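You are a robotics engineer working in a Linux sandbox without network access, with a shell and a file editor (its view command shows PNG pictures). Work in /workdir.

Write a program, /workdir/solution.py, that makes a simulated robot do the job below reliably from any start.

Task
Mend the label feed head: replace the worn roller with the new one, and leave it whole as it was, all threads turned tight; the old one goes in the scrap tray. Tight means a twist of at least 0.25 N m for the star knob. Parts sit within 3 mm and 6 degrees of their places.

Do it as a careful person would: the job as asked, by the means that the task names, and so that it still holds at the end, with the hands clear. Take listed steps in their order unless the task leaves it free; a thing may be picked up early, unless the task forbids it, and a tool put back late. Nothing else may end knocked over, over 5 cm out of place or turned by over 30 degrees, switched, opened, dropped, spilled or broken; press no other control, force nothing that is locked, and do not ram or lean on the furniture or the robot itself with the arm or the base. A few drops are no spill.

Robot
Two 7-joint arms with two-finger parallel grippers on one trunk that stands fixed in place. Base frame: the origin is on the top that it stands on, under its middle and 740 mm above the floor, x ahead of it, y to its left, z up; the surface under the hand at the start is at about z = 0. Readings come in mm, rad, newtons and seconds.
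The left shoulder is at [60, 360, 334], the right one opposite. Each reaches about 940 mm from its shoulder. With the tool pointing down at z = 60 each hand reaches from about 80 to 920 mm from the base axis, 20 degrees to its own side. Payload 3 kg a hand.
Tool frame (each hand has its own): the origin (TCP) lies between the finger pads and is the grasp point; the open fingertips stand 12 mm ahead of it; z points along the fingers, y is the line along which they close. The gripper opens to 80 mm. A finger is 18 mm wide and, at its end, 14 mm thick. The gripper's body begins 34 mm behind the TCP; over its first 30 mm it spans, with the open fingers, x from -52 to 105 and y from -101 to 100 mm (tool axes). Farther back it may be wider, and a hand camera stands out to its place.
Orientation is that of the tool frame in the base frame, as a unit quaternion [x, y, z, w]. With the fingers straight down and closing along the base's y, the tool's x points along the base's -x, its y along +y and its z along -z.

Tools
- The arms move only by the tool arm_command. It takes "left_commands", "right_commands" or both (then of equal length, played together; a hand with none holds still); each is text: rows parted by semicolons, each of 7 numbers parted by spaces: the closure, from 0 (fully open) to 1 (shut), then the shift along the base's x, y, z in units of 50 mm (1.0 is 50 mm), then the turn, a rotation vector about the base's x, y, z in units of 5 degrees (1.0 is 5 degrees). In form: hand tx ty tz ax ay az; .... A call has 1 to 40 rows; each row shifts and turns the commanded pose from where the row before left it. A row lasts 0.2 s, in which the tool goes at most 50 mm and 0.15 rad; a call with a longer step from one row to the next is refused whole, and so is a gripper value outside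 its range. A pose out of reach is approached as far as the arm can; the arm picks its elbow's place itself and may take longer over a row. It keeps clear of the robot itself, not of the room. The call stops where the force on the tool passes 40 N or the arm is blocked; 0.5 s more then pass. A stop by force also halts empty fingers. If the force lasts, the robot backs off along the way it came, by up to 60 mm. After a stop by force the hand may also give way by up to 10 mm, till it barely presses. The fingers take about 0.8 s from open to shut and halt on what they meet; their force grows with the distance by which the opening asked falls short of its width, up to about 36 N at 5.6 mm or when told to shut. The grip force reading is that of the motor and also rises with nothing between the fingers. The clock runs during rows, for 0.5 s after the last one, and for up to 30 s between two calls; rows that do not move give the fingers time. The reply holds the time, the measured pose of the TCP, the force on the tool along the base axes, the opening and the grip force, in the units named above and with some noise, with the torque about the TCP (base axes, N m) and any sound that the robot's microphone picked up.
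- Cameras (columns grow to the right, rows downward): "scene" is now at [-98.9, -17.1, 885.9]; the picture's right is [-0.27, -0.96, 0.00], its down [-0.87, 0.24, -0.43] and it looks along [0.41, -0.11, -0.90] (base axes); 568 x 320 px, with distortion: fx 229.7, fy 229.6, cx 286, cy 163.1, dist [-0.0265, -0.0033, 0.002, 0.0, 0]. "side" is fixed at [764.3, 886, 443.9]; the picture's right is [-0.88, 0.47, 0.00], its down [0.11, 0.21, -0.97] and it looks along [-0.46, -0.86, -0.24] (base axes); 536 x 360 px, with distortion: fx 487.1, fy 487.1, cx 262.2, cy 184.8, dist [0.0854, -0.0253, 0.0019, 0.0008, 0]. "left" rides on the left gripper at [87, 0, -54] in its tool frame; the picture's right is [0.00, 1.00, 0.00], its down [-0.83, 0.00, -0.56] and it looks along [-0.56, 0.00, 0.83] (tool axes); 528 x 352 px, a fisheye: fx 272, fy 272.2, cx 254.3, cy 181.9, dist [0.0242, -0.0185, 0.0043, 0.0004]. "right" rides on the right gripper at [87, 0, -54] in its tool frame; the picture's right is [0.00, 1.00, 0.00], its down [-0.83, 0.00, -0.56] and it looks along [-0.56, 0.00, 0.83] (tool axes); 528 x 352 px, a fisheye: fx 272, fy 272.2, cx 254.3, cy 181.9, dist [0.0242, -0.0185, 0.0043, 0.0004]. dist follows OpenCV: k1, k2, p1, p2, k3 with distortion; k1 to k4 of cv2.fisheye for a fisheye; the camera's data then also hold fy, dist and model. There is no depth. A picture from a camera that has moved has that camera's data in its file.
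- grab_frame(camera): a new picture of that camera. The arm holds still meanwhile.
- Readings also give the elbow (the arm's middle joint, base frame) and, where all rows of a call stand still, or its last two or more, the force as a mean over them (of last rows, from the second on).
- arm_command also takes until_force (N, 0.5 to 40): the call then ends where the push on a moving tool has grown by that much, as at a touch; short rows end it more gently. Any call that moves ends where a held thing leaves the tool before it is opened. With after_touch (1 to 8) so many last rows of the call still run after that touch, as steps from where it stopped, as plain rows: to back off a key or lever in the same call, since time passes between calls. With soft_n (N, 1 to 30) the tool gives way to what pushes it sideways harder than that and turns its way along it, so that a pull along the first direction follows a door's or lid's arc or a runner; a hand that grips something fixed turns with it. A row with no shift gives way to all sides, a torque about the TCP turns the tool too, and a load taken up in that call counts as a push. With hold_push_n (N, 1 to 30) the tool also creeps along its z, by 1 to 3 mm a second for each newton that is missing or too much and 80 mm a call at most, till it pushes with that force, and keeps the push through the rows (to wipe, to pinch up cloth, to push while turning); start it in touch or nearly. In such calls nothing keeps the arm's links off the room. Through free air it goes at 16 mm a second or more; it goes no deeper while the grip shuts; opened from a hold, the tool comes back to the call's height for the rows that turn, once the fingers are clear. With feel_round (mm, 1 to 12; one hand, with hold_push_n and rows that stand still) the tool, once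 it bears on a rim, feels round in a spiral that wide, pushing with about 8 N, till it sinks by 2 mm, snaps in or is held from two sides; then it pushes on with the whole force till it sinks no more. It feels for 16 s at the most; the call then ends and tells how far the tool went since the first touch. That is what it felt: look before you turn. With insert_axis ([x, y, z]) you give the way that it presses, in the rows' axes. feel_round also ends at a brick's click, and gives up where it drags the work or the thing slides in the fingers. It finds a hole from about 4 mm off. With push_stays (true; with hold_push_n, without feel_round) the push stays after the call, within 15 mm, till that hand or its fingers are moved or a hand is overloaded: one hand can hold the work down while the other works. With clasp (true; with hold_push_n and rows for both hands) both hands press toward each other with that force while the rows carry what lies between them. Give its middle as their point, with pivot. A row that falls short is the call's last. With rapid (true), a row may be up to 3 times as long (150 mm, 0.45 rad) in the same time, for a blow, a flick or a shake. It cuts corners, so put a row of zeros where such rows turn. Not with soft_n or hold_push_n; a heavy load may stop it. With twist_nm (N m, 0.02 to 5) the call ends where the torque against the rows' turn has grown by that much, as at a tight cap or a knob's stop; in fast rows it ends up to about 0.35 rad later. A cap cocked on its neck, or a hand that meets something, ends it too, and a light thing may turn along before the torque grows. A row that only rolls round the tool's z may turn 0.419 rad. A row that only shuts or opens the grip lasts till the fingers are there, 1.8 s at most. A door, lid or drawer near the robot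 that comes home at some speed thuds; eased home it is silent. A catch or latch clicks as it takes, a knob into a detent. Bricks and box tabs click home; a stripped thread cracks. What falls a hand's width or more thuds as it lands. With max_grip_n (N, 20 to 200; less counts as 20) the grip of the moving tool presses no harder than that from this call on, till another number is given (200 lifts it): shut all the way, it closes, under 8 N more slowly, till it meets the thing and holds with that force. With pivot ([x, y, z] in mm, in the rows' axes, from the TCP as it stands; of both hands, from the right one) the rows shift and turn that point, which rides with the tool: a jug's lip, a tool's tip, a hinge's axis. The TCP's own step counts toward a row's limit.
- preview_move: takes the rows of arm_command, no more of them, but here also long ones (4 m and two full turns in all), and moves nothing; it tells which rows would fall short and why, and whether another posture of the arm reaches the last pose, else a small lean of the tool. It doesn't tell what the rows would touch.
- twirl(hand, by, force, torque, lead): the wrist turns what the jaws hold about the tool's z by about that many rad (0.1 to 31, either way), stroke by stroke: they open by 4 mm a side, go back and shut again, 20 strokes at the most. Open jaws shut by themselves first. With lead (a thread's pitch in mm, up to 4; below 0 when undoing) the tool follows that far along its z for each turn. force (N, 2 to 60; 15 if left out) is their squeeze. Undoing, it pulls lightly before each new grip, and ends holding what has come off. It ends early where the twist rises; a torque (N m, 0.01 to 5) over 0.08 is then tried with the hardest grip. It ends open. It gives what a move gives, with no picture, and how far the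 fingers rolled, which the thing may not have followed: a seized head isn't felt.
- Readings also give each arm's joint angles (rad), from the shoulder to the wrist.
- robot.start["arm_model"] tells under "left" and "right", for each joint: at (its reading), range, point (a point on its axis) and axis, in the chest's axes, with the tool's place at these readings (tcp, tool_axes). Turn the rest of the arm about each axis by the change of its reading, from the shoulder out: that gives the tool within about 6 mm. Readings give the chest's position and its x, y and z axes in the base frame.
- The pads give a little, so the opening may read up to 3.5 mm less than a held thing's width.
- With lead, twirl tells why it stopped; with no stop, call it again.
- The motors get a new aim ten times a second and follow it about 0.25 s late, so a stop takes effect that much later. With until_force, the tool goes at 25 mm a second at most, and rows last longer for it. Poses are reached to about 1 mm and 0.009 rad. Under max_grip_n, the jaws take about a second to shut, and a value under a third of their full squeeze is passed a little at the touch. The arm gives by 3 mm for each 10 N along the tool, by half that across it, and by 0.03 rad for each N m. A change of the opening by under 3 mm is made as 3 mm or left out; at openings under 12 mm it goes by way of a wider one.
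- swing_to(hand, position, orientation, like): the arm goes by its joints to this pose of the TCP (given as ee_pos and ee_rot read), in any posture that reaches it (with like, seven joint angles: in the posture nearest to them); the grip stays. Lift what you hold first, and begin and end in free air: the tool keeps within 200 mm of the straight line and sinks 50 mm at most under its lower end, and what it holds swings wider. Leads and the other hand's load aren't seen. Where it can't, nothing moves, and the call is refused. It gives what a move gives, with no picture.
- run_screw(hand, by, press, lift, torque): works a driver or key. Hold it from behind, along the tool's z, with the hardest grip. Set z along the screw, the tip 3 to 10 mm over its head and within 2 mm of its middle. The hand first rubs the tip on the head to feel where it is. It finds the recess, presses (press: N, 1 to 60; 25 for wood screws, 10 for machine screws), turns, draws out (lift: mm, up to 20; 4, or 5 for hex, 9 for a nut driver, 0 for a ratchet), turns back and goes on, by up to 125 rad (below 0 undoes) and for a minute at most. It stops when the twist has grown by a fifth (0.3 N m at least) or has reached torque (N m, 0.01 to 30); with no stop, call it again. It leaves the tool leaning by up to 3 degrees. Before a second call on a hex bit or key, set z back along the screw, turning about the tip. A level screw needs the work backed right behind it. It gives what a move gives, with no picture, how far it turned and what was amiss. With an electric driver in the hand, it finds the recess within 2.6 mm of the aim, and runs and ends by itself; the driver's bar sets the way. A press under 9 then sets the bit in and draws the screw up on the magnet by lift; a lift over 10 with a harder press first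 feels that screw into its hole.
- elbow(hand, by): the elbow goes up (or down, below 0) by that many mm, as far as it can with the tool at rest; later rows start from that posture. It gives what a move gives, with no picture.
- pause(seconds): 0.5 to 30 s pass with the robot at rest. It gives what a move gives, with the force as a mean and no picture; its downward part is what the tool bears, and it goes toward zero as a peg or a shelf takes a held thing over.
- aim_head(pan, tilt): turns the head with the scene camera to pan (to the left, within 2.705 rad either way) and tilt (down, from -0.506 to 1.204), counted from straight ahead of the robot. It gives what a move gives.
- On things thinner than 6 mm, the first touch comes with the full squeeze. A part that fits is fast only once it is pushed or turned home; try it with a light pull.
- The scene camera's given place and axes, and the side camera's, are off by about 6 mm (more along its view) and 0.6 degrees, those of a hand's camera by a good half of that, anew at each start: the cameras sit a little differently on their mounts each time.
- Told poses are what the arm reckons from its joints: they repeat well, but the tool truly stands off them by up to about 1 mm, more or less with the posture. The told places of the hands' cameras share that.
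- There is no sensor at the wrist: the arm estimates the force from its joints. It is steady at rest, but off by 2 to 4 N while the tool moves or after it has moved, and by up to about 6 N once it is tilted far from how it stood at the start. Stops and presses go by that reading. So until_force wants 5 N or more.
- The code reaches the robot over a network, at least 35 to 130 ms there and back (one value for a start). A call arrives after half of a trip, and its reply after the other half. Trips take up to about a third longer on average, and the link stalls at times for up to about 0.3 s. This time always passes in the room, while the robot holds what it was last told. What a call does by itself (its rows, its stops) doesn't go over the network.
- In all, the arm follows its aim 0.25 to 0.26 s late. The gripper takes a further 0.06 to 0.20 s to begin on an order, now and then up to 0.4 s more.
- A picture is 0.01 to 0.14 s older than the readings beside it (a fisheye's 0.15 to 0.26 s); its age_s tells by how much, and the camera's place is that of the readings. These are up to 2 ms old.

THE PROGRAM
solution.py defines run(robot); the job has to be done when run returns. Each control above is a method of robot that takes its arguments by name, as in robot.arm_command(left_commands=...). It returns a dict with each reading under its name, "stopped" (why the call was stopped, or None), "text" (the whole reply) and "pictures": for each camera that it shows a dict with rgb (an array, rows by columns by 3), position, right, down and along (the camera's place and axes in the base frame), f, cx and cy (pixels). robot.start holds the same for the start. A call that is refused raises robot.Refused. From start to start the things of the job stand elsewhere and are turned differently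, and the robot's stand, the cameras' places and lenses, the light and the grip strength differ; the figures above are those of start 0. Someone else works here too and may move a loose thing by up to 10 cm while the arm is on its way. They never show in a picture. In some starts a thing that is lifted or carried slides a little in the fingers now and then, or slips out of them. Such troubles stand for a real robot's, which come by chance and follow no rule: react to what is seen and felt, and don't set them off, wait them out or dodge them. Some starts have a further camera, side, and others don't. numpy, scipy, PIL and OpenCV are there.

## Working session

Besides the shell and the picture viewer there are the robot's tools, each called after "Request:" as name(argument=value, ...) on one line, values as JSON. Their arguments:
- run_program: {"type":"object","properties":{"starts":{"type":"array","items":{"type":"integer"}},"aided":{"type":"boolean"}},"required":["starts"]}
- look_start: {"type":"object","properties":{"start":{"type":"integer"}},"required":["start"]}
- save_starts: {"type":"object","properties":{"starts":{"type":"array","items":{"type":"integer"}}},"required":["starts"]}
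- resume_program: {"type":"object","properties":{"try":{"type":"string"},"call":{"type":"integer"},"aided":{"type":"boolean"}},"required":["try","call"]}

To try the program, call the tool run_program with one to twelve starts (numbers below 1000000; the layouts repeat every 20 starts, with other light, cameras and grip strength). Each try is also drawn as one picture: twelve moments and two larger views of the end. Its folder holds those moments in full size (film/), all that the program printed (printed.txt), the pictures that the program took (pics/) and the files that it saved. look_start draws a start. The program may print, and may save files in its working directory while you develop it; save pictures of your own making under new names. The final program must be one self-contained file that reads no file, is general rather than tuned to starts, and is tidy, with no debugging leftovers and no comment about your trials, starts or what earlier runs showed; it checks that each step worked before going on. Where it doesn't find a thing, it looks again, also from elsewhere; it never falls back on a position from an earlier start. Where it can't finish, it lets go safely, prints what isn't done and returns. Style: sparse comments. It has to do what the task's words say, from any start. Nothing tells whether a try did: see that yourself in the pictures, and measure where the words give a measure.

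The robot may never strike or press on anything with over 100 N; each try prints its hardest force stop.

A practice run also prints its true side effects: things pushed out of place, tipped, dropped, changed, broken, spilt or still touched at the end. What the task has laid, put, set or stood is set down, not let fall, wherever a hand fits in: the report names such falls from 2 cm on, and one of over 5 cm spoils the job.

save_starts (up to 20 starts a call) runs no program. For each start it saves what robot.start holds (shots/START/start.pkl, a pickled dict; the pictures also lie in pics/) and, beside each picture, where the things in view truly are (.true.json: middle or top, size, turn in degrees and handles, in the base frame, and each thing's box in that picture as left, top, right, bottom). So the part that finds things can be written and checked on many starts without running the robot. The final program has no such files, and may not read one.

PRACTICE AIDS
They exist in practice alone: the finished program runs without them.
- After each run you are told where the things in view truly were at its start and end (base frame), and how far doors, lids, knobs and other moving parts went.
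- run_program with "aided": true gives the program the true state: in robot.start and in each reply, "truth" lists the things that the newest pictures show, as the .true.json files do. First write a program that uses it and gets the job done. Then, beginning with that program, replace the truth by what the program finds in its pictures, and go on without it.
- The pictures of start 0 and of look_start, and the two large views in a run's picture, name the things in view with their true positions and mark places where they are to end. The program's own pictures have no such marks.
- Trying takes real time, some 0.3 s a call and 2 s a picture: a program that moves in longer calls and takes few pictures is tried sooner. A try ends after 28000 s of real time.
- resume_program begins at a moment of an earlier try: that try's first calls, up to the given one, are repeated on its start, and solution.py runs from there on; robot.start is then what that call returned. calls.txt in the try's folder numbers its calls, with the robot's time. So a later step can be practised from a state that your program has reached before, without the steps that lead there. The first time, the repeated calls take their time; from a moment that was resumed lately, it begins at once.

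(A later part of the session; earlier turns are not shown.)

```bash
cd /workdir && ls && cat src/a_geometry.py && cat lib1.py && cat mont.py && cat rect.py
```

```text
lib0.py
lib1.py
mont.py
pics
rect.py
runs
shots
solution.py
src
start0
t1.py
t2.py
tmp
"""Replaces the worn roller of the label feed head and puts the head together again."""
import cv2
import numpy as np
from scipy.optimize import least_squares
from scipy.spatial.transform import Rotation

UP = np.array([0.0, 0.0, 1.0])


def frame(at=(0, 0, 0), yaw=0.0, rot=None):
    T = np.eye(4)
    T[:3, :3] = Rotation.from_euler('z', yaw, degrees=True).as_matrix() if rot is None else rot
    T[:3, 3] = at
    return T


def turn(degrees):
    return Rotation.from_rotvec(degrees, degrees=True).as_matrix()


def nudge(v):
    return frame(v[:3], rot=turn(v[3:6]))


def apply(T, P):
    return np.asarray(P, float) @ T[:3, :3].T + T[:3, 3]


def inverse(T):
    return frame(-T[:3, :3].T @ T[:3, 3], rot=T[:3, :3].T)


def heading(v):
    return np.degrees(np.arctan2(v[1], v[0]))


def lean(T):
    return np.degrees(np.arccos(np.clip(T[2, 2], -1, 1)))


def wrap(angle, period=360.0):
    return (angle + period / 2) % period - period / 2


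def unit(v):
    return v / (np.linalg.norm(v, axis=-1, keepdims=True) + 1e-9)


def ring(radius, x=0.0, y=0.0, n=48):
    a = np.arange(n) * 2 * np.pi / n
    r = radius(a) if callable(radius) else radius
    return np.stack([x + r * np.cos(a), y + r * np.sin(a)], 1)


def polygon(corners, step=3.0):
    corners = np.array(corners, float)
    sides = zip(corners, np.roll(corners, -1, 0))
    return np.vstack([np.linspace(a, b, max(2, int(np.linalg.norm(b - a) / step)), endpoint=False) for a, b in sides])


def rectangle(x0, x1, y0, y1, step=3.0):
    return polygon([(x0, y0), (x1, y0), (x1, y1), (x0, y1)], step)


def at_height(xy, z):
    return np.column_stack([xy, np.full(len(xy), float(z))])


class Prism:
    """An outline drawn out from z0 to z1; with z0 == z1, a mark on an upward face."""

    def __init__(self, outline, z0, z1, colour=None, at=None):
        self.outline, self.z0, self.z1, self.colour = outline, z0, z1, colour
        self.at = np.eye(4) if at is None else at
        ahead, behind = np.roll(outline, -1, 0) - outline, outline - np.roll(outline, 1, 0)
        self.tangent = unit(unit(ahead) + unit(behind))
        self.normal = self.tangent[:, ::-1] * (1, -1)
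        self.smooth = np.sum(unit(ahead) * unit(behind), 1) > 0.8

    def placed(self, T):
        return Prism(self.outline, self.z0, self.z1, self.colour, T @ self.at)

    def levels(self, step=12.0):
        heights = np.linspace(self.z0, self.z1, 2 + int((self.z1 - self.z0) / step))
        return apply(self.at, np.array([at_height(self.outline, z) for z in heights]))

    def contour(self, eye):
        """Points of the silhouette seen from eye, with tangents and outward directions."""
        eye = apply(inverse(self.at), eye)
        normal, tangent = at_height(self.normal, 0), at_height(self.tangent, 0)
        facing = np.sum(self.normal * (eye[:2] - self.outline), 1)
        if self.z0 == self.z1:
            keep = self.smooth & (eye[2] > self.z1)
            parts = [(at_height(self.outline, self.z1)[keep], tangent[keep], normal[keep])]
        else:
            parts = []
            for z, way, seen in ((self.z1, 1, eye[2] > self.z1), (self.z0, -1, eye[2] < self.z0)):
                keep = self.smooth & ((facing > 0) != seen)
                parts.append((at_height(self.outline, z)[keep], tangent[keep], normal[keep] + way * UP))
            heights = np.arange(self.z0 + 2, self.z1 - 1, 2.5)
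            following = np.roll(facing, -1)
            for i in np.flatnonzero((facing * following < 0) & self.smooth & np.roll(self.smooth, -1)):
                share = facing[i] / (facing[i] - following[i])
                xy = self.outline[i] * (1 - share) + self.outline[(i + 1) % len(facing)] * share
                ones = np.ones((len(heights), 1))
                parts.append((np.column_stack([ones * xy, heights]), ones * UP, ones * normal[i]))
        P, T, N = (np.vstack(column) for column in zip(*parts))
        return apply(self.at, P), T @ self.at[:3, :3].T, N @ self.at[:3, :3].T


import numpy as np, cv2, pickle, time
from scipy.spatial.transform import Rotation as Rot

DOWN = Rot.from_quat([0, 1, 0, 0])
def yawrot(a): return Rot.from_euler('z', a, degrees=True)
def extra(r):
    return [l for l in r['text'].split('\n') if not l.startswith(('left_', 'right_', 'chest', 'head pan', 'time_s')) and 'joints allow' not in l]
def truth(r, names=('knob', 'bridge', 'collar', 'worn', 'new')):
    for t in r.get('truth', []):
        if any(n in t['name'] for n in names): print('     T', t['name'], t.get('centre'), t['size'], t['yaw'], t.get('tilt'), t.get('foot_top_z'))

class Arm:
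    def __init__(s, robot, hand, st):
        s.r, s.h, s.st = robot, hand, st
        s.grip = 0.0
        s.side = 1 if hand == 'left' else -1
        s.base = np.array([60., 360. * s.side])
    def pos(s): return np.array(s.st['last'][s.h + '_ee_pos'], float)
    def rot(s): return Rot.from_quat(s.st['last'][s.h + '_ee_rot'])
    def bearing(s, p): return np.degrees(np.arctan2(p[1] - s.base[1], p[0] - s.base[0]))
    def mid(s, p): return s.bearing(p) - 45 * s.side
    def yaw(s):
        q = (s.rot() * DOWN.inv()).as_quat()
        y = np.degrees(2 * np.arctan2(q[2], q[3])); m = s.mid(s.pos())
        return m + (y - m + 180) % 360 - 180
    def show(s, tag=''):
        r = s.st['last']; h = s.h
        tilt = (s.rot() * DOWN.inv() * yawrot(-s.yaw())).as_rotvec(degrees=True)[:2]
        print(f"{tag} t={r['time_s']} {h} pos={r[h+'_ee_pos']} yaw={s.yaw():.2f} tilt={np.round(tilt,2)} F={r[h+'_wrist_force']} M={r[h+'_moment']} w={r[h+'_gripper_width']} g={r[h+'_grasp_force']} q7={r[h+'_joint angles'][6]} {extra(r)}")
    @staticmethod
    def text(rows): return ';'.join(' '.join(f'{v:.5f}' for v in r) for r in rows)
    def rows(s, rows, **kw):
        for k in range(0, len(rows), 40):
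            s.st['last'] = s.r.arm_command(**{s.h + '_commands': s.text(rows[k:k + 40])}, **kw)
            if s.st['last']['stopped']: break
        return s.st['last']
    def plan(s, way, step=40):
        p, y = s.pos(), s.yaw(); R = s.rot(); rows = []
        for p1, y1 in way:
            p1 = np.array(p1, float)
            lean = (yawrot(-y) * R * DOWN.inv()).as_rotvec(degrees=True)
            n = int(max(1, np.ceil(np.linalg.norm(p1 - p) / step), np.ceil(np.hypot(y1 - y, np.linalg.norm(lean)) / 8)))
            for k in range(1, n + 1):
                R1 = yawrot(y + (y1 - y) * k / n) * Rot.from_rotvec(lean * (1 - k / n), degrees=True) * DOWN
                rows.append([s.grip, *((p1 - p) / n / 50), *((R1 * R.inv()).as_rotvec(degrees=True) / 5)])
                R = R1
            p, y = p1, y1
        return rows
    def move(s, *way, step=40, still=1, grip=None, **kw):
        if grip is not None: s.grip = grip
        return s.rows(s.plan(way, step) + [[s.grip, 0, 0, 0, 0, 0, 0]] * still, **kw)
    def spin(s, dyaw, dz=0, step=23):
        n = int(max(1, np.ceil(abs(dyaw) / step)))
        return [[s.grip, 0, 0, dz / n / 50, 0, 0, dyaw / n / 5]] * n
    def shift(s, d, step=40):
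        d = np.array(d, float); n = int(max(1, np.ceil(np.linalg.norm(d) / step)))
        return [[s.grip, *(d / n / 50), 0, 0, 0]] * n
    def still(s, n=1): return [[s.grip, 0, 0, 0, 0, 0, 0]] * n
    def snap(s, name, cam=None):
        r = s.r.grab_frame(camera=cam or s.h)
        p = r['pictures'][cam or s.h]
        pickle.dump(dict(pic=p, hand=s.h, truth=r.get('truth'), read={k: v for k, v in s.st['last'].items() if k != 'pictures'}), open(name + '.pkl', 'wb'))
        return r
    def call(s, name, **kw):
        r = getattr(s.r, name)(**kw); s.st['last'] = r
        s.show(name)
        return r
    def preview(s, *way):
        p, y = s.pos(), s.yaw(); rows = []
        for p1, y1 in way:
            p1 = np.array(p1, float)
            rows.append([s.grip, *((p1 - p) / 50), 0, 0, (y1 - y) / 5]); p, y = p1, y1
        r = s.r.preview_move(**{s.h + '_commands': s.text(rows)})
        return r
def find(r, name):
    return [t for t in r['truth'] if t['name'] == name and 'centre' in t]
import sys,cv2,numpy as np,pickle
# mont.py out cols scale flip files...
out,cols,sc,flip=sys.argv[1],int(sys.argv[2]),float(sys.argv[3]),int(sys.argv[4])
ims=[]
for f in sys.argv[5:]:
    im=pickle.load(open(f,'rb'))['pic']['rgb'][...,::-1] if f.endswith('.pkl') else cv2.imread(f)
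    if flip: im=im[::-1,::-1]
    im=cv2.resize(np.ascontiguousarray(im),None,fx=sc,fy=sc,interpolation=cv2.INTER_CUBIC)
    cv2.putText(im,'/'.join(f.split('/')[-3:])[-40:],(5,15),0,0.5,(0,255,0),1)
    ims.append(im)
h=max(i.shape[0] for i in ims);w=max(i.shape[1] for i in ims)
ims=[cv2.copyMakeBorder(i,0,h-i.shape[0],0,w-i.shape[1],0) for i in ims]
while len(ims)%cols: ims.append(np.zeros_like(ims[0]))
cv2.imwrite(out,np.vstack([np.hstack(ims[k:k+cols]) for k in range(0,len(ims),cols)]))
import pickle,sys,numpy as np,cv2
from scipy.spatial.transform import Rotation as Rot
def proj(p,P):
    A=np.array([p['right'],p['down'],p['along']]); q=(P-p['position'])@A.T
    r=np.hypot(q[...,0],q[...,1])+1e-9; t=np.arctan2(r,q[...,2]); k=p['dist']
    d=t*(1+k[0]*t**2+k[1]*t**4+k[2]*t**6+k[3]*t**8)
    return np.stack([p['f']*d*q[...,0]/r+p['cx'],p['fy']*d*q[...,1]/r+p['cy']],-1)
def rect(f,c,z,hx,hy,s):
    p=pickle.load(open(f,'rb'))['pic']
    X,Y=np.meshgrid(c[0]-np.arange(-hx,hx,1/s),c[1]-np.arange(-hy,hy,1/s),indexing='ij')
    uv=proj(p,np.stack([X,Y,X*0+z],-1)).astype(np.float32)
    im=cv2.remap(p['rgb'][...,::-1].copy(),uv[...,0],uv[...,1],cv2.INTER_CUBIC)
    return im
if __name__=='__main__':
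    for st in (1,4,7,15):
        for n in ('cal0','cal1'):
            d=pickle.load(open(f'runs/006_start{st}/{n}.pkl','rb')); p=d['pic']; h=d['hand']
            R=Rot.from_quat(d['read'][h+'_ee_rot']).as_matrix(); t=np.array(d['read'][h+'_ee_pos'])
            print(st,np.round(R.T@(p['position']-t),2),np.round(R.T@p['along'],4),np.round(R.T@p['right'],4),p['f'],p['cx'],p['cy'],p['dist'],p['age_s'])
    a=rect('runs/006_start1/cal0.pkl',(255,-200),29,100,150,3); b=rect('runs/006_start1/cal2.pkl',(255,-200),29,100,150,3)
    c=rect('runs/006_start1/cal0.pkl',(255,-200),106,33.33,100,9)[:600]
    k=[rect(f,cc,129,25,25,9) for f,cc in (('runs/006_start1/cal1.pkl',(255,-122)),('runs/006_start4/cal1.pkl',(255,22)),('runs/006_start7/cal1.pkl',(305,-28)),('runs/006_start15/cal1.pkl',(305,-172)))]
    cv2.imwrite('tmp/a.png',np.vstack([np.hstack([a,b]),c,np.hstack(k)]))
```

```bash
cd /workdir && ls shots/0 shots/0/pics && cat shots/0/pics/*scene*.true.json | head -c 5000; echo; python -c "
import pickle
s=pickle.load(open('shots/0/start.pkl','rb'))
for k,v in s.items():
    if k=='pictures':
        for c,p in v.items():
            print(c,{a:(b.shape if hasattr(b,'shape') and b.size>20 else b) for a,b in p.items()})
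    elif k=='text': print(k,len(v))
    else: print(k,v)
"
```

```text
shots/0:
pics
start.pkl

shots/0/pics:
000_left.json
000_left.png
000_left.true.json
000_right.json
000_right.png
000_right.true.json
000_scene.json
000_scene.png
000_scene.true.json
000_side.json
000_side.png
000_side.true.json
{"time_s": 0.0, "things": [{"name": "drive roller", "centre": [255.0, -80.0, 63.0], "size": [32.0, 32.0, 68.0], "yaw": -90.0, "tilt": 0, "foot_top_z": [29.0, 97.0], "box": [275, 168, 283, 176]}, {"name": "new roller", "centre": [256.0, 91.0, 28.0], "size": [40.0, 40.0, 56.0], "yaw": 152.0, "tilt": 0, "foot_top_z": [0.0, 56.0], "box": [232, 176, 244, 189]}, {"name": "blue bridge", "centre": [255.0, -100.0, 102.0], "size": [196.0, 32.0, 8.0], "yaw": -90.0, "tilt": 0, "foot_top_z": [98.0, 106.0], "box": [258, 155, 310, 174]}, {"name": "star knob", "centre": [255.0, -22.0, 117.0], "size": [37.0, 32.0, 23.0], "yaw": -90.0, "tilt": 0, "foot_top_z": [106.0, 129.0], "box": [259, 160, 269, 171]}, {"name": "star knob", "centre": [255.0, -178.0, 117.0], "size": [37.0, 32.0, 23.0], "yaw": -90.0, "tilt": 0, "foot_top_z": [106.0, 129.0], "box": [299, 150, 309, 160]}, {"name": "worn roller", "centre": [255.0, -117.0, 57.0], "size": [40.0, 40.0, 56.0], "yaw": -90.0, "tilt": 0, "foot_top_z": [29.0, 85.0], "box": [283, 165, 293, 174]}, {"name": "scrap tray", "top": [300.0, -370.0, 4.0], "size": [144.0, 114.0], "yaw": -90.0}, {"name": "leaflet", "centre": [558.0, -56.0, 133.0], "size": [420.0, 193.0, 265.0], "yaw": -99.0, "tilt": 0, "foot_top_z": [0.0, 265.0], "box": [193, 60, 305, 141]}, {"name": "scrap tray", "centre": [300.0, -370.0, 19.0], "size": [150.0, 120.0, 38.0], "yaw": -90.0, "tilt": 0, "foot_top_z": [0.0, 38.0], "box": [320, 130, 363, 164]}, {"name": "parts rest", "centre": [370.0,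 170.0, 8.0], "size": [160.0, 70.0, 16.0], "yaw": -90.0, "tilt": 0, "foot_top_z": [0.0, 16.0], "box": [195, 152, 236, 178]}]}
stopped None
text 724
time_s 0.0
left_ee_pos [484.6, -24.1, 390.0]
left_ee_rot [0.0, 1.0, 0.0, 0.0]
left_wrist_force [0.0, 0.0, 0.0]
left_moment [0.0, 0.0, 0.0]
left_gripper_width 79.9
left_grasp_force 0.1
left_joint angles [0.649, 0.04, 0.087, 1.869, -0.003, 1.234, 0.738]
left_elbow [130.9, 296.9, 646.0]
right_ee_pos [411.5, -403.1, 380.5]
right_ee_rot [0.0, 1.0, 0.0, 0.001]
right_wrist_force [0.0, 0.0, 0.0]
right_moment [0.0, 0.0, 0.0]
right_gripper_width 79.9
right_grasp_force 0.1
right_joint angles [-0.098, -0.646, -0.021, 2.552, -0.014, 1.232, -0.108]
right_elbow [-63.8, -350.0, 636.0]
chest position [-0.1, -0.1, 334.2]
chest axes [[1.0, 0.0, 0.0], [0.0, 1.0, 0.0], [0.0, 0.0, 1.0]]
head pan, tilt [-0.272, 1.131]
scene {'position': array([-98.9, -17.1, 885.9]), 'right': array([-0.2688, -0.9632,  0.    ]), 'down': array([-0.8713,  0.2431, -0.4264]), 'along': array([ 0.4107, -0.1146, -0.9045]), 'f': 229.7, 'cx': 286.0, 'cy': 163.1, 'fy': 229.6, 'dist': array([-0.0265, -0.0033,  0.002 ,  0.    ,  0.    ]), 'model': 'radial', 'age_s': 0.053, 'rgb': (320, 568, 3)}
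right {'position': array([ 324.4, -403.6,  434.2]), 'right': array([-4.e-04,  1.e+00, -4.e-04]), 'down': array([8.251e-01, 5.000e-04, 5.649e-01]), 'along': array([ 5.649e-01, -1.000e-04, -8.251e-01]), 'f': 272.0, 'cx': 254.3, 'cy': 181.9, 'fy': 272.2, 'dist': array([ 0.0242, -0.0185,  0.0043,  0.0004]), 'model': 'fisheye', 'age_s': 0.221, 'rgb': (352, 528, 3)}
left {'position': array([397.9, -24.2, 443.6]), 'right': array([-0.0011,  1.    ,  0.001 ]), 'down': array([8.263e-01, 4.000e-04, 5.633e-01]), 'along': array([ 0.5633,  0.0015, -0.8263]), 'f': 272.0, 'cx': 254.3, 'cy': 181.9, 'fy': 272.2, 'dist': array([ 0.0242, -0.0185,  0.0043,  0.0004]), 'model': 'fisheye', 'age_s': 0.243, 'rgb': (352, 528, 3)}
side {'position': array([764.3, 886. , 443.9]), 'right': array([-0.8816,  0.4721,  0.    ]), 'down': array([ 0.1115,  0.2081, -0.9717]), 'along': array([-0.4587, -0.8566, -0.2361]), 'f': 487.1, 'cx': 262.2, 'cy': 184.8, 'fy': 487.1, 'dist': array([ 0.0854, -0.0253,  0.0019,  0.0008,  0.    ]), 'model': 'radial', 'age_s': 0.107, 'rgb': (360, 536, 3)}
arm_model {'left': {'at': [0.64926, 0.04032, 0.08762, 1.86855, -0.00419, 1.23342, 0.73827], 'range': [[-2.86234, 2.86234], [-1.72788, 1.72788], [-2.86234, 2.86234], [0.10472, 3.03687], [-2.86234, 2.86234], [-0.57596, 3.12414], [-3.64774, 2.07694]], 'point': [[60.0, 360.0, 0.0], [60.0, 360.0, 0.0], [70.1, 352.3, 315.8], [131.2, 296.9, 312.5], [419.6, 34.9, 263.1], [419.6, 34.9, 263.1], [484.7, -24.2, 156.0]], 'axis': [[0.0, 0.0, -1.0], [0.6046, 0.7965, 0.0], [-0.032, 0.0243, -0.9992], [0.672, 0.7406, -0.0035], [-0.6979, 0.6349, 0.3314], [0.673, 0.7396, 0.0004], [0.0, -0.0006, 1.0]], 'slides': [False, False, False, False, False, False, False], 'tcp': [484.7, -24.2, 56.0], 'tool_axes': [[-1.0, 0.0001, 0.0], [0.0001, 1.0, 0.0006],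 [0.0, 0.0006, -1.0]]}, 'right': {'at': [-0.09774, -0.6449, -0.02077, 2.55202, -0.01379, 1.2322, -0.10908], 'range': [[-2.86234, 2.86234], [-1.72788, 1.72788], [-2.86234, 2.86234], [0.10472, 3.03687], [-2.86234, 2.86234], [-0.57596, 3.12414], [-3.64774, 2.07694]], 'point': [[60.0, -360.0, 0.0], [60.0, -360.0, 0.0], [-129.1, -341.5, 252.6], [-63.6, -349.6, 302.1], [323.6, -393.4, 253.3], [323.6, -393.4, 253.3], [411.3, -403.1, 146.5]], 'axis': [[0.0, 0.0, 1.0], [0.0975, 0.9952, 0.0], [-0.5983, 0.0586, 0.7991], [0.114, 0.9934, 0.0125], [0.9383, -0.1035, -0.3301], [0.1094, 0.994, -0.0006], [0.0021, -0.0008, -1.0]], 'slides': [False, False, False, False, False, False, False], 'tcp': [411.5, -403.2, 46.5], 'tool_axes': [[-1.0, 0.0006, -0.0021], [0.0006, 1.0, -0.0008], [0.0021, -0.0008, -1.0]]}}
```

```bash
cd /workdir && python mont.py tmp/a.png 3 1.2 0 shots/0/pics/000_scene.png shots/3/pics/000_scene.png shots/8/pics/000_scene.png shots/11/pics/000_scene.png shots/14/pics/000_scene.png shots/18/pics/000_scene.png runs/006_start1/scene0.pkl runs/006_start4/scene0.pkl runs/006_start15/scene0.pkl && python mont.py tmp/b.png 3 1.25 1 runs/006_start1/cal0.pkl runs/006_start1/cal1.pkl runs/006_start1/cal2.pkl runs/006_start7/cal3.pkl runs/006_start7/knob0.pkl runs/006_start7/new0.pkl runs/006_start15/cal1.pkl runs/006_start15/new1.pkl runs/006_start4/cal1.pkl
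```

```text
(no output)
```

View /workdir/tmp/a.png

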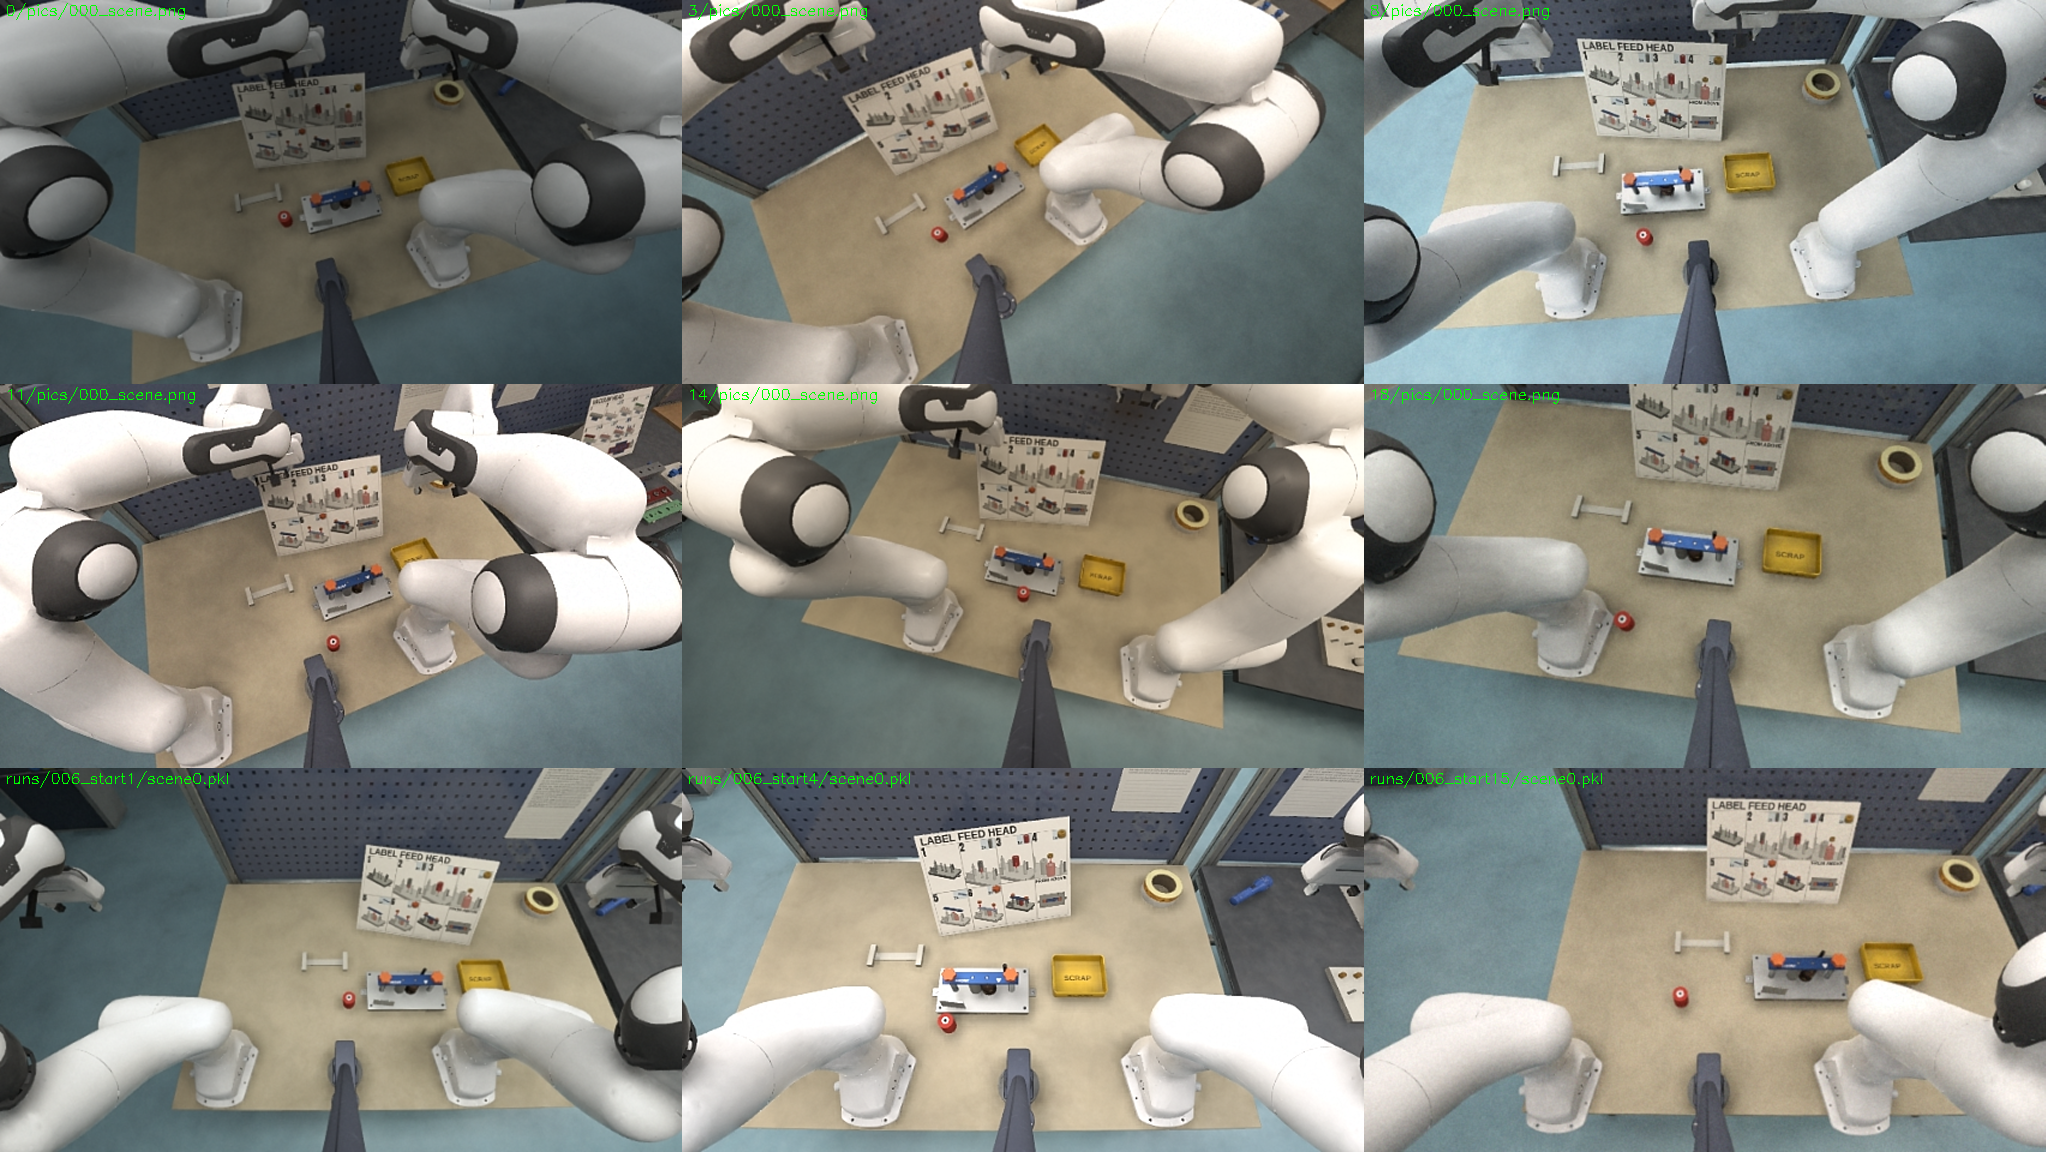

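View /workdir/tmp/b.png

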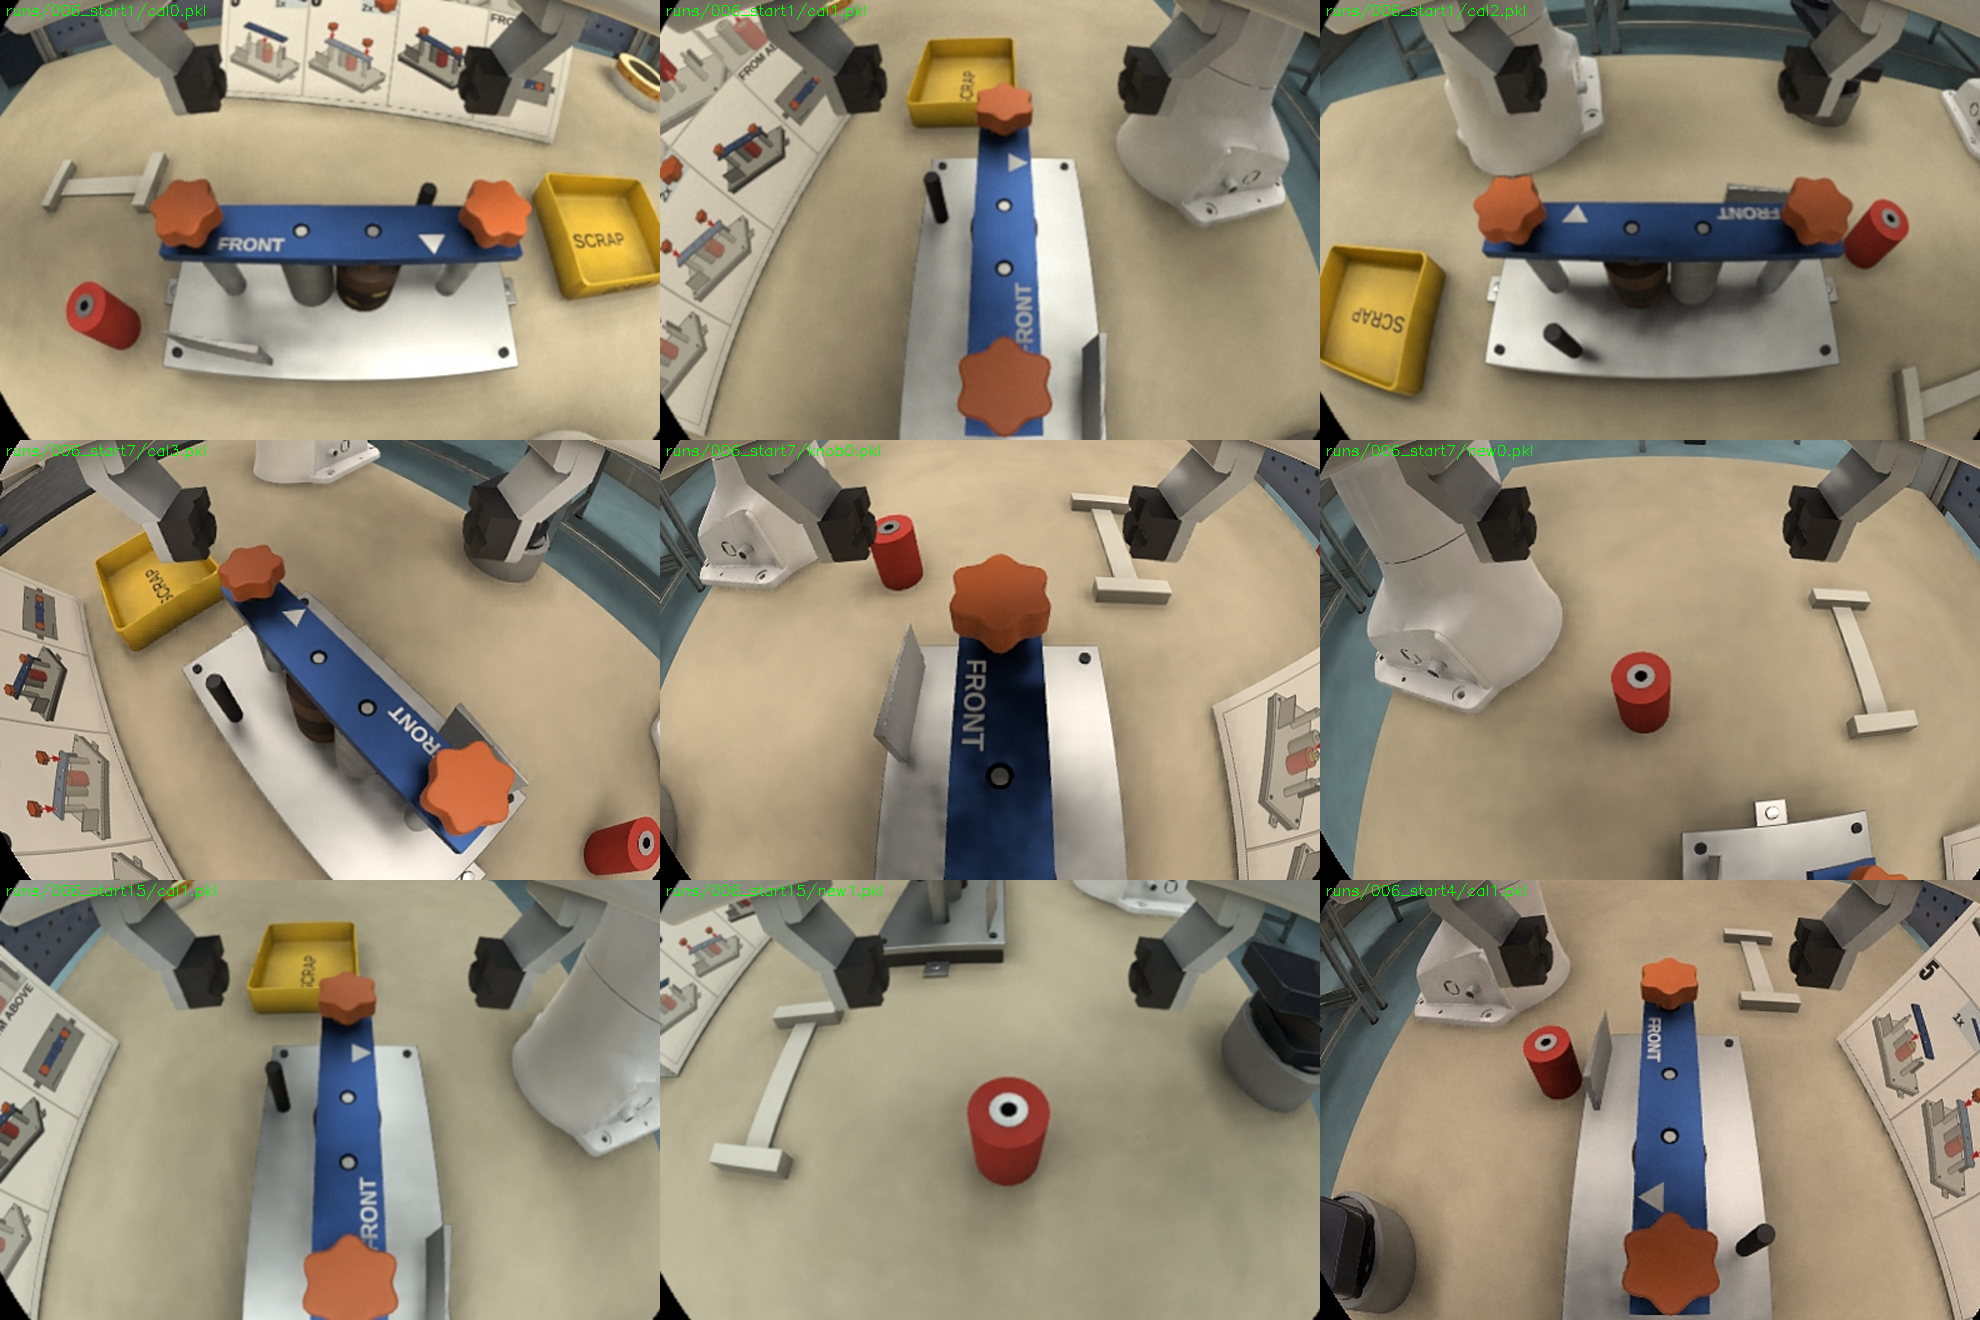

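```bash
cd /workdir && ls runs/008_start0/*.pkl runs/009_start0/*.pkl | tr '\n' ' '; R=runs/008_start0; python mont.py tmp/a.png 4 0.95 1 $R/h_k_bench.pkl $R/h_bridge_on.pkl $R/h_b1.pkl $R/h_b3.pkl $R/h_b6.pkl $R/h_b9.pkl $R/h_c0.pkl $R/h_c2.pkl $R/h_c5.pkl $R/h_c7.pkl $R/h_w0.pkl $R/h_w2.pkl $R/h_bare0.pkl $R/h_n2.pkl $R/h_n4.pkl runs/009_start0/h_k1.pkl
```

```text
runs/008_start0/h_b1.pkl runs/008_start0/h_b2.pkl runs/008_start0/h_b4.pkl runs/008_start0/h_b5.pkl runs/008_start0/h_b6_0.6.pkl runs/008_start0/h_b6_0.pkl runs/008_start0/h_b6_1.2.pkl runs/008_start0/h_b6_2.pkl runs/008_start0/h_b7_0.6.pkl runs/008_start0/h_b7_0.pkl runs/008_start0/h_b7_1.2.pkl runs/008_start0/h_b7_2.pkl runs/008_start0/h_b8.pkl runs/008_start0/h_b9.pkl runs/008_start0/h_bare0.pkl runs/008_start0/h_bare1.pkl runs/008_start0/h_bare2.pkl runs/008_start0/h_bridge_on.pkl runs/008_start0/h_c0.pkl runs/008_start0/h_c1.pkl runs/008_start0/h_c2.pkl runs/008_start0/h_c3.pkl runs/008_start0/h_c4.pkl runs/008_start0/h_c5.pkl runs/008_start0/h_c6_0.6.pkl runs/008_start0/h_c6_1.2.pkl runs/008_start0/h_c6_2.pkl runs/008_start0/h_c7.pkl runs/008_start0/h_k_bench.pkl runs/008_start0/h_n0.pkl runs/008_start0/h_n1.pkl runs/008_start0/h_n2.pkl runs/008_start0/h_n3.pkl runs/008_start0/h_n4_0.6.pkl runs/008_start0/h_n4_0.pkl runs/008_start0/h_n4_1.2.pkl runs/008_start0/h_n4_2.pkl runs/008_start0/h_n4_3.pkl runs/008_start0/h_n5.pkl runs/008_start0/h_n6.pkl runs/008_start0/h_w0.pkl runs/008_start0/h_w1.pkl runs/008_start0/h_w2.pkl runs/008_start0/h_w3.pkl runs/009_start0/h_j1.pkl runs/009_start0/h_j2.pkl runs/009_start0/h_j3.pkl runs/009_start0/h_k0.pkl runs/009_start0/h_k1_0.pkl runs/009_start0/h_k1_1.8.pkl runs/009_start0/h_k1_3.pkl runs/009_start0/h_k2_0.pkl runs/009_start0/h_k2_1.pkl runs/009_start0/h_k2_7.pkl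 runs/009_start0/h_k3.pkl runs/009_start0/h_k4.pkl runs/009_start0/h_k5.pkl Traceback (most recent call last):
  File "/workdir/mont.py", line 6, in <module>
    im=pickle.load(open(f,'rb'))['pic']['rgb'][...,::-1] if f.endswith('.pkl') else cv2.imread(f)
                   ~~~~^^^^^^^^
FileNotFoundError: [Errno 2] No such file or directory: 'runs/008_start0/h_b3.pkl'
```

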